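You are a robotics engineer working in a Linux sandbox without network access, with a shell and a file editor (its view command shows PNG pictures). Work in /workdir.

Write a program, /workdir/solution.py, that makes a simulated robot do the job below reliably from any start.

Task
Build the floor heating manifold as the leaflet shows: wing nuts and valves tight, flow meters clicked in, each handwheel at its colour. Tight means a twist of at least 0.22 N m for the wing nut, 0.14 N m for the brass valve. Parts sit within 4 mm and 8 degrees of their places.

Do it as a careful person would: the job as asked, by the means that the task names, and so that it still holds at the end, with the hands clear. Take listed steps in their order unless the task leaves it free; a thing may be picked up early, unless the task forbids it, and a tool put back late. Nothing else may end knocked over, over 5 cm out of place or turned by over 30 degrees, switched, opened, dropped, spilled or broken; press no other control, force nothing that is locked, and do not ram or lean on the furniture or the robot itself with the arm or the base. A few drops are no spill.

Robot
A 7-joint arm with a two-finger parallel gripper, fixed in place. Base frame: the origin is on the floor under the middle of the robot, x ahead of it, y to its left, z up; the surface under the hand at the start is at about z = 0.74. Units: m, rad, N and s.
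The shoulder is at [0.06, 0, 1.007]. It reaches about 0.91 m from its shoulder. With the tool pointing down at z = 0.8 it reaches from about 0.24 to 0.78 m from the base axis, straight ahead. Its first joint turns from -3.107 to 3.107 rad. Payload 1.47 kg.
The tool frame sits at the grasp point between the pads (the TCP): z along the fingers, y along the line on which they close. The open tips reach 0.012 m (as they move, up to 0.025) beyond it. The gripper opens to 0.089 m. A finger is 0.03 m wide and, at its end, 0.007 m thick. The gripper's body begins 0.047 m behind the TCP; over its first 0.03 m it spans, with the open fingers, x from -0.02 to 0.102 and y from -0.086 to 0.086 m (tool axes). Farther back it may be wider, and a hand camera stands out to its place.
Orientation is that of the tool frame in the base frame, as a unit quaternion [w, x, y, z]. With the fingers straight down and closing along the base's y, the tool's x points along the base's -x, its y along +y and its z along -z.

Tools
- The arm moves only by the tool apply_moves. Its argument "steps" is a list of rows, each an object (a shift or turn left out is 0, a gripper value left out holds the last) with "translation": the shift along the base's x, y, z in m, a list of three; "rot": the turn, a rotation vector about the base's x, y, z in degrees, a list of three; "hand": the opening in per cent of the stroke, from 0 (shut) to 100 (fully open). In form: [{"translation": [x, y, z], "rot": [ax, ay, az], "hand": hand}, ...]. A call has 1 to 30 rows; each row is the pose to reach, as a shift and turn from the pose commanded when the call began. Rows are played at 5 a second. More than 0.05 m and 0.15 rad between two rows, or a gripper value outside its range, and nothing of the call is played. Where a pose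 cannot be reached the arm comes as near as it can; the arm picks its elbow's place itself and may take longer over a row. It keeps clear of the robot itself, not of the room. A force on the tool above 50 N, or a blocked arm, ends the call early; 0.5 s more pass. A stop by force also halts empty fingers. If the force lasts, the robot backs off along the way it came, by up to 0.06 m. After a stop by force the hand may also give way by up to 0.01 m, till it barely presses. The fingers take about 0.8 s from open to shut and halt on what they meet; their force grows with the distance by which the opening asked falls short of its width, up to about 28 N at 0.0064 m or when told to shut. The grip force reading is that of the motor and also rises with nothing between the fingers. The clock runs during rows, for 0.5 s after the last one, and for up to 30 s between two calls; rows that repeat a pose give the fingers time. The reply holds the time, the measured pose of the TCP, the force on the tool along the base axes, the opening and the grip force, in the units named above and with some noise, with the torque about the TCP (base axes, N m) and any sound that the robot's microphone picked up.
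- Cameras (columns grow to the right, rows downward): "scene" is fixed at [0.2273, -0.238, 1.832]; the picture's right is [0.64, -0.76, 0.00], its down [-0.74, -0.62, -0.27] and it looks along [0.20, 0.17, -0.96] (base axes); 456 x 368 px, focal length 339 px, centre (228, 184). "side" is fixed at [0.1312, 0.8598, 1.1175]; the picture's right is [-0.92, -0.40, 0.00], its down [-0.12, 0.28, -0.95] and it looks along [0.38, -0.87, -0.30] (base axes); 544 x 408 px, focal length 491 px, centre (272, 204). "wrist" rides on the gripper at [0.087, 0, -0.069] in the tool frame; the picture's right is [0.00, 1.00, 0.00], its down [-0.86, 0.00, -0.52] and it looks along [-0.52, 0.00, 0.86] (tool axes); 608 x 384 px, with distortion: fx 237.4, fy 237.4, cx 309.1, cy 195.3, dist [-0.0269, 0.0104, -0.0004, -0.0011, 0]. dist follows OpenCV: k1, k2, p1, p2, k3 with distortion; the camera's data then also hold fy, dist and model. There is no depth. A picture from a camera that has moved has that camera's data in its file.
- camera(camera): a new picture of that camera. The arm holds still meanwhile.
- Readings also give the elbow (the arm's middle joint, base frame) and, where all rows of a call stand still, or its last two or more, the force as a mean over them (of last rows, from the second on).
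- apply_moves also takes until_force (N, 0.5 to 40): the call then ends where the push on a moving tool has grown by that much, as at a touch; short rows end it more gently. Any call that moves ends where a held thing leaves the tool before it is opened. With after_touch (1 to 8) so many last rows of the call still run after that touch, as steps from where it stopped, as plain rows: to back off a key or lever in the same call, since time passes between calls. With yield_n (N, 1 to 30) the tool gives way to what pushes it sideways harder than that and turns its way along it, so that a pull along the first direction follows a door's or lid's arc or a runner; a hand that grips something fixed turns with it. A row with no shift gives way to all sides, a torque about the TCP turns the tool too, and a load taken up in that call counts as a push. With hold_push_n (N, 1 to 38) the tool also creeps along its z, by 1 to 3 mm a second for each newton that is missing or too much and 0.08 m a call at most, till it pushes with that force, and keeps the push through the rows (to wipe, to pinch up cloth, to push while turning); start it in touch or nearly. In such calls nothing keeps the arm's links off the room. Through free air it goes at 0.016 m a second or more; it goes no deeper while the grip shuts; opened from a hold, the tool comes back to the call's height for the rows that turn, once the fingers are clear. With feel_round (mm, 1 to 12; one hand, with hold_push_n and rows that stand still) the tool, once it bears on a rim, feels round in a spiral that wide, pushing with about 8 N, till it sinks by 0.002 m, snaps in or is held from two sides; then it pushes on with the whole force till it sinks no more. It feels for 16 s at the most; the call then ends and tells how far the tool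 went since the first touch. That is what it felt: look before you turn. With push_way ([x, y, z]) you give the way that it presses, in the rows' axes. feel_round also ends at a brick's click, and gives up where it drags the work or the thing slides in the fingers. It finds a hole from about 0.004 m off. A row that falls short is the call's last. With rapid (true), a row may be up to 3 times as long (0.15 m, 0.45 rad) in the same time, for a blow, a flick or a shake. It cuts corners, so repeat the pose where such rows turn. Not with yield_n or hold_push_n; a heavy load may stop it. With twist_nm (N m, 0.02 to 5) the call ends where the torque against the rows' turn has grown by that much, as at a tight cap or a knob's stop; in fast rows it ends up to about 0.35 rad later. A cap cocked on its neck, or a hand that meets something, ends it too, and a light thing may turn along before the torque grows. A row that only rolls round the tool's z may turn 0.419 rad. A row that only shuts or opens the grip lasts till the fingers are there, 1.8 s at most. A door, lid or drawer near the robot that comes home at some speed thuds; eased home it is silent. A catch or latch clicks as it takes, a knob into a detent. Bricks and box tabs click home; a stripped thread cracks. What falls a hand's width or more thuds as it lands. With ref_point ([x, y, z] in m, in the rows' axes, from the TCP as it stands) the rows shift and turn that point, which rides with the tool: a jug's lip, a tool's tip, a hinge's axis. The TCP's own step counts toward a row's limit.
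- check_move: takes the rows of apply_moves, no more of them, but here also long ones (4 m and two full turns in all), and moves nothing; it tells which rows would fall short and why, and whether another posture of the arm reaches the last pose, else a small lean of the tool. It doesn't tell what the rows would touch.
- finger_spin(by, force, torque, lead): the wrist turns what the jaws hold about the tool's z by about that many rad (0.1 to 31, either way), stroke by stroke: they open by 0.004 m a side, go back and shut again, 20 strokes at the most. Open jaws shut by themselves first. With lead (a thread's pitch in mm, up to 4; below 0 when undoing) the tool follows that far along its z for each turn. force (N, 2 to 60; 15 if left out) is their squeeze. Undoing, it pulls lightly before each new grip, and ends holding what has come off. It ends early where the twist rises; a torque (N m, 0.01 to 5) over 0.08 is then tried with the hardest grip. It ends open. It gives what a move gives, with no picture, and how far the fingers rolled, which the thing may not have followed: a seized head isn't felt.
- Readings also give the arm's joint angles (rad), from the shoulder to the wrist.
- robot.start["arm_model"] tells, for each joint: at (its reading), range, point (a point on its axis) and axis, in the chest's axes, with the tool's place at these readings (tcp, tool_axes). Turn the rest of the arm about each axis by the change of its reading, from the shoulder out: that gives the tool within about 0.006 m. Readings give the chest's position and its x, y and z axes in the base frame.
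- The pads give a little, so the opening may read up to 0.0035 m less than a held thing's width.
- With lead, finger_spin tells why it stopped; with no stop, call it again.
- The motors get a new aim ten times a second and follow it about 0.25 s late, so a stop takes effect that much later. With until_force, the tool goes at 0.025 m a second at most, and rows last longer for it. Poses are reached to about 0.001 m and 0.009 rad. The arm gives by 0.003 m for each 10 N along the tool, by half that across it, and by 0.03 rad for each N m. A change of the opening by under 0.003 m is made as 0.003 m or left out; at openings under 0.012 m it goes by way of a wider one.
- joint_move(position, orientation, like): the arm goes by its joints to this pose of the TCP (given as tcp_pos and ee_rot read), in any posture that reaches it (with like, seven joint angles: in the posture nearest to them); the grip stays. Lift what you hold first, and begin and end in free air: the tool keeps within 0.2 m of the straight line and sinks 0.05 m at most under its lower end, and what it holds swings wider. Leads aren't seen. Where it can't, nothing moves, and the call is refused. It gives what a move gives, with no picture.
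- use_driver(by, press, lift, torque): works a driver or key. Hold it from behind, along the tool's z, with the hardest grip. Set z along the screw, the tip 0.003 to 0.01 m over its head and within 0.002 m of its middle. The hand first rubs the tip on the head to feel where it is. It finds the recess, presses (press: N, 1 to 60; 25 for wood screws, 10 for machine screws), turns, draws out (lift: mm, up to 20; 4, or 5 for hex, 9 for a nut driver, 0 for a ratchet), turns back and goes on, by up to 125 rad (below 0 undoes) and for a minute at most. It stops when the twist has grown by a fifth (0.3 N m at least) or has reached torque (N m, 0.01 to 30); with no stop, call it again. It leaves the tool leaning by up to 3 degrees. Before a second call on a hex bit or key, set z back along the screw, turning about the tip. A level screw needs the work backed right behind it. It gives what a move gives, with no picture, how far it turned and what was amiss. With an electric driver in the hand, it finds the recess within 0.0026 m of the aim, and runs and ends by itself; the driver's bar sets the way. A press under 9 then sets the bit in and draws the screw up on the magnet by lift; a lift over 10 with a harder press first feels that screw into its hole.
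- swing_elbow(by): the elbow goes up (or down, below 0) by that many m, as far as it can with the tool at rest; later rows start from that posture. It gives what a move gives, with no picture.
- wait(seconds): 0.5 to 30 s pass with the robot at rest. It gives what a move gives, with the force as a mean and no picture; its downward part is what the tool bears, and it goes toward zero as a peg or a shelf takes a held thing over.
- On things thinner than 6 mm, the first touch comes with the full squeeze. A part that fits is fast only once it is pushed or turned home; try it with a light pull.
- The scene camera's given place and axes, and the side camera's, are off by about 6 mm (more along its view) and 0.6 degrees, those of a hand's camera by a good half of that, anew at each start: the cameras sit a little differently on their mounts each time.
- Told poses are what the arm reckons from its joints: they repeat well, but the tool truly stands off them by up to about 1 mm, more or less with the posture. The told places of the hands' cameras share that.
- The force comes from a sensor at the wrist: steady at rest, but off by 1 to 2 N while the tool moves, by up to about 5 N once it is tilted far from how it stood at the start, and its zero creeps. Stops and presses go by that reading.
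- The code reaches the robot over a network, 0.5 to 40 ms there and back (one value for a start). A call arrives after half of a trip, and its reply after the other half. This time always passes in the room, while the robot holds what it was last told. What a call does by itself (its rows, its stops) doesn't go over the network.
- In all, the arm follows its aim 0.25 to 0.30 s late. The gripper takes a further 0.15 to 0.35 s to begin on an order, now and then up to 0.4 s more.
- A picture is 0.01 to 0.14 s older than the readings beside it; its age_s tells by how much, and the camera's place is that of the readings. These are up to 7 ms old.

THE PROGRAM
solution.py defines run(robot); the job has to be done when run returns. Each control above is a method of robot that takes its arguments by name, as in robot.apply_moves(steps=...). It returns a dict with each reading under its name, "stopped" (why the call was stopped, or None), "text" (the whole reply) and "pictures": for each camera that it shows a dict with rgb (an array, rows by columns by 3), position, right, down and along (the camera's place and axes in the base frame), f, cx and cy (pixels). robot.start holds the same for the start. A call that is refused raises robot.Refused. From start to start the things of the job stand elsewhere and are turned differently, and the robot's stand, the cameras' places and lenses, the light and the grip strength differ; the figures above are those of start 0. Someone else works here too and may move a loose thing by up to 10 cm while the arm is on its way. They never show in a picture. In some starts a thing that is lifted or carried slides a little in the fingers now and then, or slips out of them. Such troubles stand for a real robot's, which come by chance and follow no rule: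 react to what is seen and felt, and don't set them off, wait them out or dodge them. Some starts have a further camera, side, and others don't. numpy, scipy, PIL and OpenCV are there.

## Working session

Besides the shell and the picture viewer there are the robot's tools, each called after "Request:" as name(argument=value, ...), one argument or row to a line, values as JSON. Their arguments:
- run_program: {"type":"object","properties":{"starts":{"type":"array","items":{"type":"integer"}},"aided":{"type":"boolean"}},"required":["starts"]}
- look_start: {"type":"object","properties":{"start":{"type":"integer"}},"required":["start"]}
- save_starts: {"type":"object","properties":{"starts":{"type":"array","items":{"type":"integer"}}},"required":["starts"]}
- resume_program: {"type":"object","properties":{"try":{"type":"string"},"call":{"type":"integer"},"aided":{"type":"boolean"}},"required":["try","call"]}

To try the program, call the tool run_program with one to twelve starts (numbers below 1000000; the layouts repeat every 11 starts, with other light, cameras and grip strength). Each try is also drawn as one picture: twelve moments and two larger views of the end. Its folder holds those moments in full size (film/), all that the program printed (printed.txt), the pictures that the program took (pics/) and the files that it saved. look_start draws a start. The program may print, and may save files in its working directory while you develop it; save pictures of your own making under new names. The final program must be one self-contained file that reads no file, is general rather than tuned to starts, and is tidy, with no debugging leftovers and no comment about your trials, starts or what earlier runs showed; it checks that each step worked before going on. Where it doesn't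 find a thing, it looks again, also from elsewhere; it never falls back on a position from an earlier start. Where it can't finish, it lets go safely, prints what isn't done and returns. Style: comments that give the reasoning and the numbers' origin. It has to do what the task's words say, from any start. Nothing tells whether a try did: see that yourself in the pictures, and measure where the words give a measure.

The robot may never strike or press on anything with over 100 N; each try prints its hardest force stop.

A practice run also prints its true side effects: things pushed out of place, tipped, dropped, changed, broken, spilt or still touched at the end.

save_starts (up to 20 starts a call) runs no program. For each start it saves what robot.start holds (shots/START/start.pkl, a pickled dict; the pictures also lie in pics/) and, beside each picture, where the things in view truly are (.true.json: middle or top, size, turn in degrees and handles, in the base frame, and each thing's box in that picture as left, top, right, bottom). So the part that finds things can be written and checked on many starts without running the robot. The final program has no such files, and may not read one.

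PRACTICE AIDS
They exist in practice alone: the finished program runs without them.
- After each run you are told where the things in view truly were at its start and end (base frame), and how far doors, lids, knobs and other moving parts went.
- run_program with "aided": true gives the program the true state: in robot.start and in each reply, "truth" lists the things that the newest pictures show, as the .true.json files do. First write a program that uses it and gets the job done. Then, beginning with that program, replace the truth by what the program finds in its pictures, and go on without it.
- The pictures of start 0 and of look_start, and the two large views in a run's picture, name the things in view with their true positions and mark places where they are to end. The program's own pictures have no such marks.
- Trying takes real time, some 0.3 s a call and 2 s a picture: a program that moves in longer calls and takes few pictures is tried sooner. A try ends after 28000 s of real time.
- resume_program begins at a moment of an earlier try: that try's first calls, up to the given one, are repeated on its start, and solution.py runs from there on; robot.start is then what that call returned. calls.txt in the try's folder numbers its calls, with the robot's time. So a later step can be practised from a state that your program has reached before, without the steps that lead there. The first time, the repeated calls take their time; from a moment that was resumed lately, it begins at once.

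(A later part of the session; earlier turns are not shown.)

```bash
cd /workdir && cat src/a_core.py src/e_find.py src/g_bench.py
```

```text
"""Builds the floor heating manifold: two bars, two straps with wing nuts, four flow meters, four valves, four wheels.

The hand camera is calibrated on the board's labels, and each part is found by matching its shape to the pictures.
A part that lies or is hemmed in is first stood on a free spot; then it is taken from above and built in by touch.
Each step is checked by the grip's width, a picture, a force or a sound. If it failed, the bench is looked at anew.
"""
from collections import namedtuple
from functools import cached_property, lru_cache
from itertools import chain, islice, permutations, product

import cv2
import numpy as np
from numpy.linalg import norm
from scipy.ndimage import map_coordinates
from scipy.optimize import least_squares
from scipy.spatial import ConvexHull, cKDTree
from scipy.spatial.distance import cdist
from scipy.spatial.transform import Rotation

MM, DEG = 0.001, np.pi / 180
X, Y, Z = np.eye(3)


class Trouble(Exception):
    """A step did not work; the caller looks again and retries."""


class Hopeless(Exception):
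    """The job cannot go on."""


# ---------------------------------------------------------------- geometry

def turn(vector):
    """The rotation matrix of a rotation vector."""
    return cv2.Rodrigues(np.asarray(vector, float))[0]


def turn_vector(R):
    return Rotation.from_matrix(R).as_rotvec()


def unit(v):
    return v / norm(v)


def heading(v):
    return np.arctan2(v[1], v[0])


def wrap(angle, period=2 * np.pi):
    return (angle + period / 2) % period - period / 2


class Pose:
    """A rigid frame: axes R (as columns) and origin p."""

    def __init__(self, R=np.eye(3), p=(0, 0, 0)):
        self.R, self.p = np.array(R, float), np.array(p, float)

    def __matmul__(self, other):
        return Pose(self.R @ other.R, self(other.p))

    def __call__(self, points):
        return np.asarray(points) @ self.R.T + self.p

    def inv(self):
        return Pose(self.R.T, -self.p @ self.R)

    def shifted(self, by):
        return Pose(self.R, self.p + by)

    def turned(self, vector, about=None):
        about, R = self.p if about is None else about, turn(vector)
        return Pose(R @ self.R, about + R @ (self.p - about))

    def back(self, distance):
        """This tool pose, drawn back along its fingers."""
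        return self.shifted(-distance * self.R[:, 2])


def tool_axes(azimuth, tilt=0.0):
    """Fingers down, the hand camera looking toward the azimuth; a tilt above 0 points the fingers that way too."""
    return turn(Z * azimuth) @ turn(-Y * tilt) @ np.diag([-1.0, 1, -1])


def tool_pose(reply):
    w, x, y, z = reply["ee_rot"]
    return Pose(Rotation.from_quat([x, y, z, w]).as_matrix(), reply["tcp_pos"])


class Kinematics:
    """The arm's model from robot.start, to know reach and posture before a move is asked for."""

    def __init__(self, start):
        model = start["arm_model"]
        chest = Pose(np.array(start["chest axes"]).T, start["chest position"])
        self.at = np.array(model["at"])
        self.low, self.high = np.array(model["range"]).T
        self.low[0], self.high[0] = -1.85, 1.85  # from 1.9 rad on, the robot blocks the arm as too near its body
        self.points = chest(model["point"])
        self.axes = np.array([chest.R @ unit(np.array(a)) for a in model["axis"]])
        self.tool = chest @ Pose(np.array(model["tool_axes"]).T, model["tcp"])
        self.cross = np.array([np.cross(np.eye(3), a) for a in self.axes])

    def forward(self, q):
        """The tool's pose, and a point and the direction of each joint's axis."""
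        d = (q - self.at)[:, None, None]
        turns = np.eye(3) + np.sin(d) * self.cross + (1 - np.cos(d)) * (self.cross @ self.cross)
        R, t, points, axes = np.eye(3), np.zeros(3), np.empty((7, 3)), np.empty((7, 3))
        for i in range(7):
            points[i], axes[i] = R @ self.points[i] + t, R @ self.axes[i]
            R = R @ turns[i]
            t = points[i] - R @ self.points[i]
        return Pose(R, t) @ self.tool, points, axes

    def solve(self, pose, near=None):
        """Joint angles with the elbow up (third joint near 0) or as in the given posture; None if out of reach."""
        q = np.array([heading(pose.p - self.points[0]), 0.2, 0, 1.8, 0, 1.4, 0]) if near is None else near
        elbow = q[2]
        for _ in range(40):
            tool, points, axes = self.forward(q)
            miss = np.r_[pose.p - tool.p, 0.3 * turn_vector(pose.R @ tool.R.T), 0.01 * (elbow - q[2])]
            J = np.vstack([np.cross(axes, tool.p - points).T, 0.3 * axes.T, 0.01 * np.eye(7)[2]])
            step = np.linalg.solve(J.T @ J + 1e-4 * np.eye(7), J.T @ miss)
            q = q + step * min(1, 0.5 / np.abs(step).max())
            q[6] = wrap(q[6])
            q[:6] = np.clip(q[:6], self.low[:6] + 0.05, self.high[:6] - 0.05)
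            if np.abs(step).max() < 1e-3:
                break
        return q if norm(miss[:6]) < 1.5 * MM and self.low[6] + 0.03 < q[6] < self.high[6] - 0.03 else None


# ---------------------------------------------------------------- finding things

def lying(angle, roll=0):
    return turn(X * angle * DEG) @ turn(Z * roll * DEG)


# The ways in which each kind can rest on a flat top, and after how many degrees its look from above repeats.
RESTS = {
    "meter": [(lying(99), 360), (np.eye(3), 0)],
    "valve": [(lying(90), 360), (np.eye(3), 60)],
    "nut": [(lying(90), 360), (np.eye(3), 180)],
    "wheel": [(np.eye(3), 0), (lying(90), 180)],
    "strap": [(np.eye(3), 180), (turn(Y * np.pi / 2), 360), (lying(180), 180)],
    "bar": [(lying(angle), 360) for angle in (0, 30, 90, 139, 180, -108, -66)],
    "rack": [(np.eye(3), 180)],
}
RACK_HOLES = np.array([(x, y, 9) for x in (-81, -27, 27, 81) for y in (-30, 30)]) * MM


def family(kind):
    return kind.split()[-1]


def sunk(thing, others):
    """How deep the thing reaches into one of the others; below 0 where it stands clear of them."""
    near = [o for o in others if norm(o.middle - thing.middle) < o.shape.radius + thing.shape.radius]
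    points = np.vstack([thing.shape.skin] + [hull.points.mean(0) for hull in thing.shape.hulls])
    return -min([1] + [o.shape.distance((o.pose.inv() @ thing.pose)(points)).min() for o in near])


def inset(points, sides):
    """How far points lie within a convex outline on the table."""
    return -(points[..., :2] @ sides[:, :2].T + sides[:, 2]).max(-1)


class Search:
    """Looks for things in a set of views: all over the table or, given a level, at that height over the board."""

    def __init__(self, views, board, things, level=0.0):
        self.views, self.board, self.things, self.level = views, board, things, level
        self.low, self.high = np.array([(-0.35, -0.25), (0.35, 0.25)] if level else [(-0.65, -0.36), (0.7, 0.42)])

    def grid(self, height, cell):
        x, y = np.meshgrid(*(np.arange(a, b, cell) for a, b in zip(self.low, self.high)))
        return self.board(np.stack([x, y, np.full_like(x, height)], -1))

    def plan(self, material, height, cell):
        """How much the level at this height looks like the material, from above; unseen places count as 0."""
        points, total, weight = self.grid(height, cell), 0, 0.3
        for view in self.views:
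            looks = view.sample(view.looks[material], points)
            seen = view.sample(np.ones_like(view.looks[0]), points) > 0.99
            seen[seen] = view.shows(points[seen])
            # Nothing counts that a known thing hides, nor what has the leaflet right behind it.
            telling = seen & (looks > 0.2)
            if telling.any():
                beyond = view.on_level(view.project(points[telling]), self.board.p[2] - 10 * MM)
                seen[telling] = (view.shows(points[telling], self.things)
                                 & view.shows(beyond, [t for t in self.things if t.kind == "leaflet"]))
            total, weight = total + looks * seen, weight + seen
        return (total / weight).astype(np.float32)

    def outline(self, window, share):
        """The sides of the hull of the things and of the places that have this share of bare table round them."""
        bare = self.grid(0, 5 * MM)[cv2.blur(self.plan(TABLE, 0, 5 * MM), (window // 5,) * 2) > share]
        known = [t.middle for t in self.things if t.kind != "leaflet"]
        return ConvexHull(np.vstack([bare[::3], self.board(SHAPES["board"].corners), *known])[:, :2]).equations

    @cached_property
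    def table_edge(self):
        return self.outline(25, 0.6)

    def is_off_table(self, points):
        """Beyond the table's edge, the floor and the robot's stand can pass for a part, though never for a good one."""
        return inset(points, self.table_edge) < 3 * MM

    def guesses(self, kind, rest, period, count):
        """Poses at which the upper faces of the resting shape correlate best with the plans."""
        shape = SHAPES[kind]
        points, normals, materials = shape.faces
        lift = Z * (self.level - (shape.corners @ rest[2]).min()) - rest @ shape.middle * [1, 1, 0]
        top = (normals @ rest[2] > 0.3) & ~shape.hides(rest[2] * 5, points)
        points, areas, materials = points[top] @ rest.T + lift, normals[top] @ rest[2], materials[top]
        cell = max(2.5 * MM, shape.spacing)
        half = int(shape.radius / cell) + 9
        plans = {m: self.plan(m, points[materials == m, 2].mean(), cell) for m in set(materials)}
        angles = np.arange(0, period or 1, max(4, min(20, 0.4 / shape.radius))) * DEG
        response = []
        for angle in angles:
            at = np.round(points @ turn(Z * angle)[:2].T / cell).astype(int) + half
            total = 0
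            for m, plan in plans.items():
                kernel = np.zeros((2 * half + 1,) * 2, np.float32)
                np.add.at(kernel, tuple(at[materials == m].T[::-1]), areas[materials == m])
                kernel = cv2.GaussianBlur(kernel, (0, 0), 0.8) - cv2.GaussianBlur(kernel, (0, 0), 4)
                total = total + cv2.filter2D(plan, -1, kernel / areas[materials == m].sum() ** 0.5)
            response.append(total)
        response, poses = np.array(response), []
        if not shape.is_long:
            response[:, self.is_off_table(self.grid(0, cell))] *= 0.4
        cells = np.dstack(np.meshgrid(*map(np.arange, response.shape[:0:-1])))
        spot = np.maximum(7.5, 0.8 * np.abs(points[:, :2]).max(0) / cell)
        for _ in range(count):
            k, row, column = np.unravel_index(response.argmax(), response.shape)
            place = Pose(turn(Z * angles[k]), np.r_[self.low + cell * np.array([column, row]), 0])
            poses.append(self.board @ place @ Pose(rest, lift))
            # The same spot stays open for a clearly different turn: ends are easily mixed up from above.
            alike = np.abs(wrap(angles - angles[k], (period or 360) * DEG)) < 70 * DEG
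            offsets = (cells - (column, row)) @ turn(Z * angles[k])[:2, :2]
            response[alike[:, None, None] & (np.abs(offsets) < spot).all(2)] = -np.inf
        return poses

    def find(self, kind, count=1, least=0.42):
        """The good matches of this kind that stand clear of the known things; count is how many are expected."""
        trials = []
        for rest, period in RESTS[family(kind)]:
            for pose in self.guesses(kind, rest, period, 3 + 3 * count if period == 360 else 2 + 2 * count):
                thing = Thing(kind, pose)
                thing.pose = pose if self.level else pose.shifted(Z * self.support(thing.middle))
                trials.append((thing, on_table(4 * MM, min(0.25, 8 * MM / thing.shape.radius))))
        for rack in [t for t in self.things if t.kind == "rack" and kind in ("meter", "valve")]:
            trials += [(Thing(kind, rack.pose @ Pose(turn(Z * np.pi / 2), hole)), on_table(0.7 * MM, 0.3))
                       for hole in RACK_HOLES]
        for thing, freedom in trials:
            solid = [t for t in self.things if t.kind != "rack" or not self.in_rack(thing)]
            thing.score = fit(thing, self.best_views(thing), solid, freedom)[0]
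        likely, found = sorted((t for t, _ in trials if t.score > 0.5 * least), key=lambda t: -t.score), []
        # A long thing that lies askew on something matches much alike in all its rests, till each has settled.
        for thing in likely[:12] if likely and likely[0].is_long and likely[0].score < 1.22 * least else ():
            thing.score = self.settle(thing)
        for thing in sorted((t for t in likely if t.score > 0.6 * least), key=lambda t: -t.merit):
            if all(norm(thing.middle - t.middle) > 15 * MM for t in self.things + found if t.kind == kind):
                thing.score = self.settle(thing) - 0.15 * (not thing.is_long and self.is_off_table(thing.middle))
                # Parts stand in the rack, and the leaflet's place is known only roughly.
                solid = [t for t in self.things + found if t.kind not in ("rack", "leaflet")]
                if thing.score > least and sunk(thing, solid) < 5 * MM:
                    found.append(thing)
        return found

    def tumbled(self, kind, spot):
        """The best match of a small part near this spot, in any attitude in which it bears on something there."""
        shape, freedom = SHAPES[kind], np.diag([0.15] * 3 + [2 * MM] * 3)
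        middle = np.r_[spot[:2], self.board.p[2] + self.support(spot) + 12 * MM]
        trials = [Thing(kind, Pose(R, middle - R @ shape.middle)) for R in Rotation.create_group("I").as_matrix()]

        def clearance(thing):
            return min(thing.pose(shape.corners)[:, 2].min() - self.board.p[2], -sunk(thing, self.things))

        for size, kept in (2.5, 20), (2, 10), (1.2, 5), (0.6, 1):
            for thing in trials:
                for _ in range(4):
                    thing.pose = thing.pose.shifted(-Z * clearance(thing))
                thing.score = fit(thing, self.views, self.things, size * freedom)[0]
                thing.score -= 0.04 * max(0, abs(clearance(thing)) / MM - 2)
            trials = sorted(trials, key=lambda t: -t.score)[:kept]
        return trials

    def leaflet(self):
        """The leaflet, by its lower edge: paper just behind the edge, table before it and beyond its ends."""
        cell = 5 * MM
        plan, trials = self.plan(PAPER, 0, cell), []
        kernel = np.zeros((121, 121), np.float32)
        kernel[54:66, 10:111], kernel[60:66, 18:103] = -1, 1
        for angle in range(-40, 41, 2):
            turned = cv2.warpAffine(kernel, cv2.getRotationMatrix2D((60, 60), -angle, 1), (121, 121))
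            response = cv2.filter2D(plan, -1, turned / (kernel > 0).sum(), borderType=cv2.BORDER_CONSTANT)
            response[:int(-self.low[1] / cell)] = -1  # it stands behind the board
            trials.append((response.max(), angle, cv2.minMaxLoc(response)[3]))
        score, angle, at = max(trials)
        place = Pose(turn(Z * angle * DEG), np.r_[self.low + cell * np.array(at), 0])
< truncated lines 304-380 >
...0 * MM for other in things)]

    def obstacles(self, but=None):
        return Obstacles(self.table, self.others(but or self.held))

    def inward(self, point):
        return heading(self.kinematics.points[0] - point)

    # ------------------------------------------------------------ moving

    def room(self, obstacles, joints):
        """The clearance of arm, hand and load from the things, and the height of hand and load over the table."""
        tool, points, _ = self.kinematics.forward(joints)
        solids = [(hand(self.arm.opening), tool)]
        if self.held:
            solids.append((self.held.shape, tool @ self.grasp.tool.inv()))
        return (min(obstacles.arm_gap(points), *(obstacles.gap(*solid) for solid in solids)),
                min(obstacles.height(*solid) for solid in solids))

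    def raised(self, pose, height):
        """The pose lifted to this height, and drawn in if it is out of reach there; with its joint angles."""
        postures = [self.arm.joints, None] if pose is self.arm.pose else [None]
        if pose is self.arm.pose and pose.p[2] > self.table + height:
            return pose, self.arm.joints
        inward = turn(Z * self.inward(pose.p)) @ X
        for draw, posture in product(range(0, 200, 25), postures):
            lifted = pose.shifted(Z * max(0, self.table + height - pose.p[2]) + inward * draw * MM)
            joints = self.kinematics.solve(lifted, posture)
            if joints is not None:
                return lifted, joints
        return None, None

    def way(self, target):
        """The lowest way up and over to the pose that clears everything: where it leaves, and its joint angles.

        75 mm over the table also clears loose parts that have been moved since they were seen."""
        obstacles = self.obstacles()
        for height in 0.11, 0.14, 0.17, 0.2, 0.24, 0.29, 0.35:
            (leave, first), (arrive, last) = self.raised(self.arm.pose, height), self.raised(target, height)
            if leave and arrive:
                path = np.linspace(first, last, 3 + 2 * int(np.abs(last - first).max() / 0.2))
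                if all(gap > 22 * MM and over > 75 * MM for gap, over in (self.room(obstacles, q) for q in path)):
                    return leave, path
        return None

    def travel(self, target):
        way = self.way(target)
        if way is None:
            raise Trouble("there is no clear way")
        self.arm.reach(way[0])
        self.arm.swing(way[1])
        self.arm.reach(target, pace=15 * MM)

    # ------------------------------------------------------------ looking

    def look(self):
        picture = self.arm.robot.camera(camera="wrist")["pictures"]["wrist"]
        view = View(picture, self.mount, self.arm.pose, self.arm.opening)
        if self.held:
            self.held.pose = self.arm.pose @ self.grasp.tool.inv()
        return view if self.table_colour is None else read_picture(view, self.table_colour)

    def gaze(self, point, sides, count=None):
        """Views of the point from the first count of these sides that the arm can take.

        A side is the camera's azimuth (0: looking at the robot), the hand's tilt and the distance."""
        views, obstacles = [], self.obstacles()
        for azimuth, tilt, distance in sides:
            R = tool_axes(self.inward(point) + azimuth * DEG, tilt * DEG)
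            pose = Pose(R, point - R @ CAMERA(Z * distance))
            joints = self.kinematics.solve(pose)
            if len(views) != count and joints is not None and min(self.room(obstacles, joints)) > 25 * MM:
                try:
                    self.travel(pose)
                    views.append(self.look())
                except Trouble:
                    pass
        return views

    def survey(self, azimuth=0):
        sides = [(azimuth, -31, 0.36), (azimuth, -20, 0.33), (0, -31, 0.36), (180 - 30, 0, 0.36)]
        return [view for place in SURVEY for view in self.gaze(self.board(place), sides, 1)]

    def find_board(self):
        wrist, scene = (View(self.arm.robot.start["pictures"][camera], Pose()) for camera in ("wrist", "scene"))
        board = spot_board(wrist, self.table) or spot_board(scene, self.table)
        for distance, azimuth in product((0.5, 0.65), (40, 0, 80, -40, -80)):
            if board is None:
                # From 0.45 m the fingers stay above the leaflet, wherever that stands.
                for view in self.gaze(turn(Z * azimuth * DEG) @ X * distance + Z * self.table, [(0, -20, 0.45)]):
                    board = spot_board(view, self.table)
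        if board is None:
            raise Hopeless("the board is not in sight")
        return board

    def measure_board(self):
        """Measures the board and the camera's mount. Returns the close views of the board and those of the bench."""
        sides = [(0, -31, 0.3), (0, 0, 0.24), (-70, -5, 0.22), (-135, -20, 0.26), (70, -5, 0.22), (135, -20, 0.26)]
        for aside in 0, 25, -25:
            close = self.gaze(self.board((0, -0.02, BOARD_TOP * MM)), np.add(sides, (aside, 0, 0)))
            wide = self.survey(aside)
            fitted = min(len(close), len(wide)) > 2 and calibrate(close + wide[1::3], self.board)
            if fitted:
                self.board, self.mount = fitted
                return close, wide
        raise Hopeless("the board cannot be measured")

    def take_stock(self):
        """Finds and measures the board, reads its colour labels and finds all parts."""
        self.board = self.find_board()
        for view in self.gaze(self.board.p, [(0, -31, 0.36)]):
            self.board = spot_board(view, self.table) or self.board
        # Until the leaflet has been seen, the hand keeps out of the whole space behind the board.
        self.things = [Thing("board", self.board, False)]
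        self.things += [Thing("leaflet", self.board @ Pose(p=(x, 0.19, 0)), False) for x in (-0.2, 0.2)]
        close, wide = self.measure_board()
        self.table, self.things[0].pose = self.board.p[2], self.board
        beside = self.board(np.array(list(product(np.r_[-500:-190:10, 190:500:10], range(-150, 150, 10), [0]))) * MM)
        colours = []
        for view in wide:
            view.camera = view.told @ self.mount
            colours.append(view.sample(log_colour(view.rgb), beside[None])[0][view.shows(beside)])
        self.table_colour = np.median(np.vstack(colours), 0)[:2]
        for view in close + wide:
            read_picture(view, self.table_colour)
        self.colours = self.read_labels(close)
        self.things[1:] = Search(wide, self.board, self.things[:1]).leaflet() or self.things[1:]
        self.update(wide)
        if self.missing():
            self.update(wide + self.survey(60))
        self.places, self.margins = Search(wide, self.board, self.things).table_top()

    def read_labels(self, views):
        """The colour of the label before each station."""
        patches = np.array([[(x + d, y, BOARD_TOP) for d in range(-16, 17, 2)] for x, y, *_ in LABELS[2:]]) * MM
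        likeness = {name: sum(view.sample(view.looks[colour], self.board(patches)).mean(1) for view in views)
                    for name, colour in WHEEL_COLOURS.items()}
        return max(permutations(likeness), key=lambda names: sum(likeness[name][i] for i, name in enumerate(names)))

    def missing(self):
        counts = {kind: count - sum(t.kind == kind for t in self.things) for kind, count in PARTS.items()}
        return {kind: count for kind, count in counts.items() if count}

    def forget(self, things):
        self.things[:] = [t for t in self.things if t not in things]

    def update(self, views):
        """Forgets the loose things that these views do not show in their places, and finds those that are missing."""
        search = Search(views, self.board, self.things)
        for thing in [t for t in self.things if t.loose]:
            solid = [t for t in self.others(thing) if t.kind != "rack" or not search.in_rack(thing)]
            score, seen = self.locate(thing, search.best_views(thing), solid, on_table(1.5 * MM, 0.03))
            if seen > 0.7 and score < 0.6 * LEAST[family(thing.kind)]:
                self.forget([thing])
        for kind, count in self.missing().items():
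            found = search.find(kind, count, LEAST[family(kind)])
            self.things += sorted(found, key=lambda t: 0.05 * len(self.failed(t)) - t.merit)[:count]

    def find_perched(self, kind, views):
        """Looks for a part that has fallen on top of what is built. Its steel and brass mislead, so this comes last."""
        found, built = [], self.obstacles()
        for level in PERCHES.get(family(kind), (68,)):
            found += Search(views, self.board, self.things, level * MM).find(kind, 1, LEAST[family(kind)])
        found = [t for t in found if built.gap(t.shape, t.pose) < 4 * MM and not self.failed(t)]
        self.things += sorted(found, key=lambda t: -t.score)[:1]

    def find_tumbled(self, kind, views, visited):
        """Looks from close by at three more of the likeliest spots for a small part that has come to rest askew."""
        search, enough = Search(views, self.board, self.things), len(visited) + 3
        for pose in chain(*zip(*(search.guesses(kind, rest, period, 14) for rest, period in RESTS[family(kind)]))):
            spot = pose(SHAPES[kind].middle)
            if not search.is_off_table(spot) and all(norm(spot - other) > 25 * MM for other in visited):
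                visited.append(spot)
                close = self.gaze(spot, [(azimuth, -10, 0.2) for azimuth in (0, 80, -80, 150, -150, 40, -40)], 3)
                found = Search(close, self.board, self.things).tumbled(kind, spot) if len(close) > 1 else []
                self.things += [t for t in found if t.score > LEAST[family(kind)]]
                if kind not in self.missing() or len(visited) == enough:
                    return

    def failed(self, thing):
        """The hand's attitudes in the tries that went wrong at this thing's place."""
        return [R for place, R in self.failures if norm(place - thing.middle) < 15 * MM]

    def search(self, kind, near):
        """Looks for a part: round the place where it was last, then over the whole bench, then from other sides."""
        sides = [(0, -31, 0.3), (70, -10, 0.28), (-70, -10, 0.28), (150, 0, 0.3), (-150, 0, 0.3), (150, 15, 0.36)]
        self.arm.fingers(STROKE)
        views, visited = self.gaze(np.r_[near[:2], self.table], sides, 3), []
        for azimuth in None, 0, 60, -60:
            if azimuth is not None:
                views += self.survey(azimuth)
            self.update(views)
            if azimuth is not None and kind in self.missing() and not SHAPES[kind].is_long:
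                self.find_tumbled(kind, views, visited)
            if azimuth is not None and kind in self.missing():
                self.find_perched(kind, views)
            if kind not in self.missing():
                return

    def locate(self, thing, views, others, freedom):
        """Measures a part near its known place. Strap and bars match fairly well even when moved along their length."""
        if thing.is_long:
            fit(thing, views, others, freedom)
            scan(thing, views, others, thing.length, 0.1)
        fit(thing, views, others, freedom, tries=90)
        return fit(thing, views, others, 0.4 * freedom, tries=90)

    def confirm(self, thing):
        """Measures a part from where the hand stands. Tells whether it is there."""
        view, others = self.look(), [t for t in self.others(thing) if t.kind != "rack"]
        angle = min(0.15, 3 * MM / thing.shape.radius)
        if thing.upright:
            angle = {"valve": 0.3, "meter": 0, "wheel": 0}.get(family(thing.kind), angle)
        freedom, rolls = on_table(3 * MM, angle), thing.kind == "nut" and abs(thing.pose.R[2, 2]) < 0.6
        if rolls:
            freedom = np.vstack([freedom, np.r_[0.2 * thing.pose.R[:, 2], 0, 0, 0]])
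        score, seen = self.locate(thing, [view], others, freedom)
        if rolls:
            axis = thing.pose.R[:, 2]
            wings = unit(np.cross(Z, axis))
            thing.pose = Pose(np.array([wings, np.cross(axis, wings), axis]).T, thing.pose.p)
        level = family(thing.kind) in ("wheel", "bar") and abs(thing.pose.R[2, 2]) > 0.95
        if level and is_bottom_up(thing, view) == thing.upright:
            flipped = thing.pose.turned(thing.pose.R[:, 1] * np.pi)
            thing.pose = flipped.shifted(Z * (thing.middle - flipped(thing.shape.middle))[2])
            score, seen = self.locate(thing, [view], others, freedom)
        # The fingers shade the part, so it scores less than in the open; bare table scores about 0.
        return score > 0.7 * LEAST[family(thing.kind)] * min(1, seen / 0.6)

    def hold_as(self, seen):
        self.held.pose, self.grasp = seen.pose, self.grasp._replace(tool=seen.pose.inv() @ self.arm.pose)
        return True

    def grasp_is_off(self):
        """Whether the part was moved along the pads between the last look and the grip; the grasp is then set right."""
        view, held, way = self.look(), self.held, unit(np.cross(self.arm.pose.R[:, 1], Z))
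        seen, others = Thing(held.kind, held.pose), [t for t in self.others(held) if t.kind != "rack"]
        gain = scan(seen, [view], others, way, np.ptp(held.pose(held.shape.corners) @ way) / 2 + 12 * MM)
        return gain > 0.12 and norm(seen.middle - held.middle) > 9 * MM and self.hold_as(seen)

    def load_has_slid(self):
        """Whether the held part has clearly slid or turned between the pads; the grasp is then set right.

        A part that has not moved is matched to 2 mm across the line of sight and to 5 degrees, and gains little.
        Strap and bars are too featureless along their length for this, and are never turned over anyway."""
        if self.held.is_long:
            return False
        view, held, axis = self.look(), self.held, self.arm.pose.R[:, 1]
        seen, ray = Thing(held.kind, held.pose), unit(held.middle - view.camera.p)
        freedom = np.array([np.r_[0, 0, 0, np.cross(axis, ray) * 2 * MM], np.r_[0, 0, 0, ray * MM],
                            np.r_[axis * min(0.08, 5 * MM / held.shape.radius), 0, 0, 0]])
        before, _, after = (fit(seen, [view], [], size * freedom, tries=90)[0] for size in (0, 1.5, 0.4))
        slide, tilt = norm(np.cross(seen.middle - held.middle, ray)), norm(turn_vector(seen.pose.R @ held.pose.R.T))
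        return after > before + 0.16 and (slide > 2 * MM or tilt > 5 * DEG) and self.hold_as(seen)

    def drift(self, thing, view):
        """How far a fixed thing seems to have moved, which is what the arm's reckoning is off in this posture."""
        seen = Thing(thing.kind, thing.pose)
        for size in 1, 0.4:
            score, share = fit(seen, [view], self.others(thing), size * on_table(1.2 * MM, 0), tries=90)
        return (seen.pose.p - thing.pose.p) * (score > 0.6 and share > 0.4)
```

```bash
cd /workdir && cat src/h_plan.py
```

```text
# ---------------------------------------------------------------- planning grasps

# A pinch: the point between the pads and the direction in which they close, in the part's frame; the width there,
# and how far the fingertips may pass that point (mm); whether the part can be built in by it.
Pinch = namedtuple("Pinch", "middle closing width depths builds")


def round_about(height, width, depths, builds, angles=range(0, 180, 15)):
    return [Pinch(Z * height, turn(Z * a * DEG) @ X, width, depths, builds) for a in angles]


ANY_DEPTH = (9, 7, 5, 3.5)
PINCHES = {
    # A bar that has rolled is taken by whichever flats, port or corners then face sideways.
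    "bar": [Pinch(Z * 7, Y, 34, (10, 7, 4, 1), True), Pinch(Z * -7, Y, 34, (4, 1), False),
            *(Pinch(X * x + Y * 7 + Z * 4.25, Z, 42.5, (7, 4), False) for x in (-25, 25)),
            *(Pinch(X * x - Y * 7 + Z * 4.25, Z, 42.5, (7, 4), False) for x in (-25, 25)),
            Pinch(0 * Z, unit(Y + Z), 46, (5, 3.5), False)],
    # A strap on its edge is taken by its faces, one on its back with the fingertips down on the table.
    "strap": [*(Pinch(Z * 2.5 + Y * y, X, 22, (6,), y == 0) for y in (0, -25, 25, -50, 50)),
              *(Pinch(Z * 2.5 + X * x, Z, 5, (4, 2), False) for x in (-7, 7)),
              *(Pinch(Z * 2.5 + Y * y, X, 22, (0, -1.5), False) for y in (-25, 25))],
    "nut": [Pinch(Z * 5.5, Y, 16, (3.5,), True), Pinch(Z * 15.5, X, 42, (8.2, 5), False),
            Pinch(Z * 10.5, Z, 21, ANY_DEPTH, False)],
    # Held by its glass, a meter bears with its collar on the fingertips and cannot slip under the push.
    "meter": [*round_about(34, 15.5, (6,), True), *round_about(20.5, 25, ANY_DEPTH, False),
              Pinch(Z * 28.5, Z, 57, ANY_DEPTH, False)],
    "valve": [*round_about(14.5, 23.4, (5, 3.5), True, (30, 90, 150)),
              *round_about(14.5, 27, ANY_DEPTH, False, (0, 60, 120)), Pinch(Z * 19, Z, 38, ANY_DEPTH, False)],
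    # Only a pinch near its foot leaves the fingers room to tip over a wheel that stands on its head.
    "wheel": [*round_about(13, 30, ANY_DEPTH, True), *round_about(6, 30, ANY_DEPTH, False, (0, 45, 90, 135)),
              Pinch(Z * 11, Z, 22, ANY_DEPTH, False)],
}
# How far a part may lean when it is let go: a third of the angle at which it would topple from its foot.
LEAN = {"meter": 6, "valve": 9, "nut": 18, "wheel": 15, "strap": 0, "bar": 0}
HOVER = 55 * MM

Grasp = namedtuple("Grasp", "tool width opening")  # the tool's pose in the part's frame
Plan = namedtuple("Plan", "cost thing grasp purpose")  # the purpose is to build, to stand or to lay the part


class Planner:
    """Chooses the next part and grasp: into its seat at once, or to a free spot where a better grasp can follow.

    A lying part is taken from the side and stood up; one that is hemmed in or far off is first laid nearer."""

    def __init__(self, bench):
        self.bench, self.kinematics = bench, bench.kinematics
        self.obstacles = None  # the surroundings of the part in question

    def strain(self, tool):
        """What it costs that a pose is near the arm's limits: infinite where it is out of reach."""
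        q = self.kinematics.solve(tool)
        if q is None:
            return np.inf
        # Arm swung far round, elbow stretched or folded, forearm twisted, wrist straight or bent back, hand wound up.
        excess = [abs(q[0]) - 1.55, 0.8 - q[3], q[3] - 2.9, abs(q[4]) - 1.8, 0.3 - q[5], abs(q[6]) - 2.7]
        return 4 * np.maximum(0, excess).sum()

    def options(self, thing):
        """Each way to point the fingers at each pinch whose pads would be about level: its cost and its purpose.

        Each further regrasp costs 10, more than any awkwardness."""
        kind, failed = family(thing.kind), self.bench.failed(thing)
        for pinch, sign in product(PINCHES[kind], (1, -1)):
            y = sign * thing.pose.R @ pinch.closing
            z = unit(y * y[2] - Z + 1e-9 * X)
            level = abs(y[2]) < np.sin((48 if kind == "bar" else 33) * DEG)
            for tilt in np.arange(-50, 51, 5) * DEG if level else ():
                R = turn(y * tilt) @ np.array([np.cross(y, z), y, z]).T
                slant = np.arccos(np.clip(-R[:, 2] @ thing.pose.R[:, 2], -1, 1))
                cost = abs(tilt) + 4 * abs(y[2]) + abs(wrap(heading(-R[:, 0]) - self.bench.inward(thing.middle))) / 8
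                cost += norm(pinch.middle[:2]) / 25 + 2 * sum(norm(turn_vector(R @ F.T)) < 0.3 for F in failed)
                if pinch.builds and slant < (50 if kind in ("bar", "strap") else 2.6) * DEG:
                    yield cost, thing, "build", pinch, R
                if len(pinch.depths) > 1 or thing.upright:
                    if slant < 92 * DEG and max(pinch.depths) > 0:
                        yield cost + 10, thing, "stand", pinch, R
                    if not thing.upright:
                        yield cost + 20, thing, "lay", pinch, R

    def best(self, things, seat):
        """The cheapest plan for one of these parts, or None."""
        surroundings, best = {thing: self.bench.obstacles(thing) for thing in things}, None
        for cost, thing, purpose, pinch, R in sorted(chain(*map(self.options, things)), key=lambda option: option[0]):
            if best and cost > best.cost - 0.3:
                break
            self.obstacles = surroundings[thing]
            grasps = list(islice(self.grasps(thing, pinch, R, purpose), 4))
            if grasps:
                extra, grasp, attitude = min(grasps, key=lambda g: g[0])
                tool = thing.pose @ grasp.tool
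                cost += extra + sum(map(self.strain, (tool, tool.back(HOVER), tool.shifted(Z * 25 * MM))))
                if cost < (best.cost if best else np.inf) and self.fits(tool, grasp.width, 0):
                    goal = self.spot_for(thing, grasp, attitude) if attitude else self.seat_for(thing, grasp, seat)
                    best = Plan(cost, thing, grasp, purpose) if goal else best
        return best

    def grasps(self, thing, pinch, R, purpose):
        """The places of the pinch on the pads, and the openings, with which the hand fits in; the surest first."""
        middle, width, near = thing.pose(pinch.middle * MM), pinch.width * MM, None
        places = [(abs(shift) / 8 + (max(pinch.depths) - depth) / (1 if thing.kind == "nut" else 5), shift, depth)
                  for shift, depth in product((0,) if purpose == "build" else (0, -3, 3, -6, 6, -9, 9), pinch.depths)]
        for cost, shift, depth in sorted(places):
            tool = Pose(R, middle - R @ (shift * MM, 0, fingertip(width) - depth * MM))
            floor, held = self.obstacles.height(hand(width), tool), thing.pose.inv() @ tool
            # A lying nut may have rolled on its hub till a wing touches the table: there the tips have to brush it.
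            brushes = (thing.kind == "nut" and depth > 8 or thing.kind == "strap" and depth <= 0) and floor > -0.5 * MM
            if floor < 1.2 * MM and not brushes:
                continue
            lean, attitude = (0, None) if purpose == "build" else self.set_down(thing, held, width, purpose)
            if lean is None:
                continue
            if near is None:
                if self.kinematics.solve(tool) is None:
                    return
                near, itself = self.obstacles.around(hand(width + 10 * MM), tool, 20 * MM), Obstacles(0, [thing])
            for play in 7 * MM, 4.5 * MM, 3 * MM:
                opened = hand(width + 2 * play)
                gap = min(near.gap(opened, tool, 5 * MM), near.height(opened, tool) + 2 * MM)
                if gap > (2.5 * MM if play > 3 * MM else 1.2 * MM):
                    gap = min(gap, near.gap(hand(width), tool, 5 * MM),
                              self.obstacles.gap(opened, tool.back(25 * MM), 5 * MM))
                    if gap > 1.2 * MM and itself.gap(hand(width + 3 * MM), tool, MM) > 0.4 * MM:
                        cost += 5 * lean + max(0, 2 - floor / MM) * (not brushes)
                        cost += 4 * MM / gap + 4 * MM / min(play, 5 * MM) - 1.6  # 0 with 5 mm of both
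                        yield cost, Grasp(held, width, width + 2 * play), attitude
                    break

    def set_down(self, thing, held, width, purpose):
        """The part's lean and its attitude on the table, such that the hand stays above the table; or None."""
        if purpose == "lay" and family(thing.kind) == "bar":
            # It is rolled toward upright as far as the hand can lean; 35 degrees take it over to its next rest.
            # Beyond 105 degrees it would have to climb over its outlets, so it goes the other way round.
            roll = wrap(np.arctan2(*thing.pose.R[2, 1:]) + 75 * DEG) - 75 * DEG
            choices = [(left, lying(np.sign(roll) * left / DEG)) for left in np.arange(0, abs(roll) - 35 * DEG, 0.1)]
        elif purpose == "lay" and thing.kind == "strap":
            # From its edge it is tipped past the 45 degrees at which it falls flat; from its back, end over end.
            up = thing.pose.R[2]
            pivots, most = ([X, -X], 70 * DEG) if up[2] < -0.7 else ([unit(np.cross(up, Z))], 43 * DEG)
            choices = [(left, turn(pivot * left)) for left in np.arange(0, most, 0.05) for pivot in pivots]
        elif purpose == "lay":
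            axis, closing = thing.pose.R[:, 2], (thing.pose @ held).R[:, 1]
            pivots = [unit(np.cross(Z, axis))] if abs(axis[2]) < 0.95 else [closing, -closing]  # it may be upside down
            polar = np.arccos(np.clip(axis[2], -1, 1))
            choices = [(0, turn(pivot * (np.arccos(rest[2, 2]) - polar)) @ thing.pose.R) for pivot in pivots
                       for rest, _ in RESTS[family(thing.kind)] if rest[2, 2] < 0.9 and not thing.upright]
        else:
            pivot = unit(np.cross(Z, held.R[:, 2]) + 1e-9 * X)
            choices = ((lean, turn(pivot * lean)) for lean in np.arange(0, LEAN[family(thing.kind)] + 1, 3) * DEG)
        for lean, R in choices:
            attitude = Pose(R, -Z * (thing.shape.corners @ R[2]).min())
            if all(Obstacles(0).height(hand(width + play), attitude @ held) > 1.2 * MM for play in (0, 12 * MM)):
                return lean, attitude
        return None, None

    def fits(self, tool, opening, margin):
        """Whether arm and hand can stand at this pose."""
        joints = self.kinematics.solve(tool)
        return (joints is not None and self.obstacles.arm_gap(self.kinematics.forward(joints)[1]) > 15 * MM
                and self.obstacles.gap(hand(opening), tool) > margin)

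    def seat_for(self, thing, grasp, seat):
        """The seat, turned as the part's symmetry allows. What is to be screwed starts with the wrist wound back."""
        kind = family(thing.kind)
        goals = [seat.turned(Z * a * DEG) for a in range(0, 360, {"bar": 360, "strap": 180}.get(kind, 20))]
        wanted = self.bench.inward(seat.p) + (120 * DEG if kind in ("nut", "valve") else 0)
        for goal in sorted(goals, key=lambda g: abs(wrap(heading(-(g @ grasp.tool).R[:, 0]) - wanted))):
            tool = goal @ grasp.tool
            strain = self.strain(tool) + self.strain(tool.shifted(Z * HOVER))
            if strain < 2.5 and self.fits(tool, grasp.width + 8 * MM, 0.5 * MM):
                return goal
        return None

    def spot_for(self, thing, grasp, attitude):
        """A pose on the bare table: at an easy reach, with room round it, and not where it could roll off the edge."""
        bench, shoulder, spots = self.bench, self.kinematics.points[0], self.bench.places
        taken = np.vstack([self.obstacles.points[::5]] + [place for place, _ in bench.failures])
        free = cKDTree(taken[:, :2]).query(spots[:, :2])[0] - thing.shape.radius
        least = -0.6 * thing.shape.radius if thing.is_long else 15 * MM  # a long thing needs less than its circle
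        reach, swing = norm((spots - shoulder)[:, :2], axis=1), np.abs(heading((spots - shoulder).T))
        worth = np.minimum(free, 0.06) + 0.8 * np.minimum(bench.margins, 0.07)
        worth -= 0.3 * np.abs(reach - 0.53) + 0.08 * np.maximum(0, swing - 1.1)
        chosen = []
        for k in np.argsort(-worth):
            if len(chosen) < 12 and free[k] > least and all(norm(spots[k] - spot) > 45 * MM for spot in chosen):
                chosen.append(spots[k])
        # The yaw is that of the camera, for a lying part in the grasp that is to stand it up.
        # With the camera looking across the arm, the wrist stays high even where the hand lies low.
        lies = attitude.R[2, 2] < 0.5 and not thing.is_long
        camera = attitude.R[:, 2] if lies else (attitude @ grasp.tool).R[:, 0]
        yaws = np.array([90, -90, 60, -60, 120, -120, 30, -30, 0]) * DEG
        for most, spot, yaw in chain(product((0.05, 0.7), chosen, yaws[:6]), product([0.7], chosen, yaws[6:])):
            goal = Pose(turn(Z * (bench.inward(spot) + yaw - heading(-camera))), spot) @ attitude
            tools = [goal @ grasp.tool, (goal @ grasp.tool).back(HOVER).shifted(Z * 0.03)]
            tools += [Pose(tool_axes(bench.inward(spot) + yaw, 20 * DEG), spot + Z * 25 * MM)] * int(lies)
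            if (self.obstacles.gap(thing.shape, goal) > 12 * MM
                    and all(self.strain(tool) < most and self.fits(tool, grasp.opening, 10 * MM) for tool in tools)
                    and (thing is not bench.held or bench.way(tools[0].shifted(Z * 28 * MM)))):
                return goal
        return None

    def resting_place(self, purposes):
        """Where and how the held part can be put down, by the first of these purposes that its grasp allows."""
        bench, thing = self.bench, self.bench.held
        self.obstacles = bench.obstacles()
        attitudes = [self.set_down(thing, bench.grasp.tool, bench.grasp.width, purpose)[1] for purpose in purposes]
        R = bench.arm.pose.R @ bench.grasp.tool.R.T
        as_it_is = Pose(R, -Z * (thing.shape.corners @ R[2]).min())
        for attitude in filter(None, attitudes + [as_it_is]):
            goal = self.spot_for(thing, bench.grasp, attitude)
            if goal:
                return goal
        return None

    def shove(self, things):
        """Where no grasp fits: a sweep of the shut fingers that brings a part out. The part, the start and the shift.

        The tips sweep just over the table, or over the board or the rack where the part lies against one of them."""
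        options = []
        for thing, angle in product(things, np.arange(0, 360, 15) * DEG):
            obstacles, way = self.bench.obstacles(thing), turn(Z * angle) @ X
            rooms = [obstacles.gap(thing.shape, thing.pose.shifted(way * d * MM), 25 * MM) for d in (0, 10, 25, 40)]
            stays_on_table = norm((self.bench.places - thing.middle - way * 0.04)[:, :2], axis=1).min() < 25 * MM
            if min(rooms) > min(rooms[0], 0) - 1.5 * MM and stays_on_table:
                nearer = np.cos(angle - self.bench.inward(thing.middle))
                options.append((rooms[-1] + rooms[1] + 5 * MM * nearer, thing, way))
        for _, thing, way in sorted(options, key=lambda option: -option[0]):
            self.obstacles, itself = self.bench.obstacles(thing), Obstacles(0, [thing])
            outward = turn(Z * self.bench.inward(thing.middle)) @ Y
            for height, tilt, side in product((2, 13.5, 17.5), (0, 12, 24, 36), (90, -90)):
                R = turn(outward * tilt * DEG) @ tool_axes(heading(way) + side * DEG)
                through = Pose(R, thing.middle).back(fingertip(0))
                through = through.shifted(Z * (height * MM - self.obstacles.height(hand(0), through)))
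                run_ups = (through.shifted(-way * d * MM) for d in range(10, 200, 2))
                start = next(tool for tool in run_ups if itself.gap(hand(0), tool) > 3 * MM)
                tools = [start.back(HOVER), start.back(15 * MM)]
                tools += [start.shifted(way * d * MM) for d in (0, 15, 30, 45)]
                if (itself.gap(hand(0), through) < -2.5 * MM and all(self.fits(tool, 0, 1.5 * MM) for tool in tools)
                        and all(norm(turn_vector(R @ F.T)) > 0.3 for F in self.bench.failed(thing))):
                    return thing, start, way * 45 * MM
        return None
```

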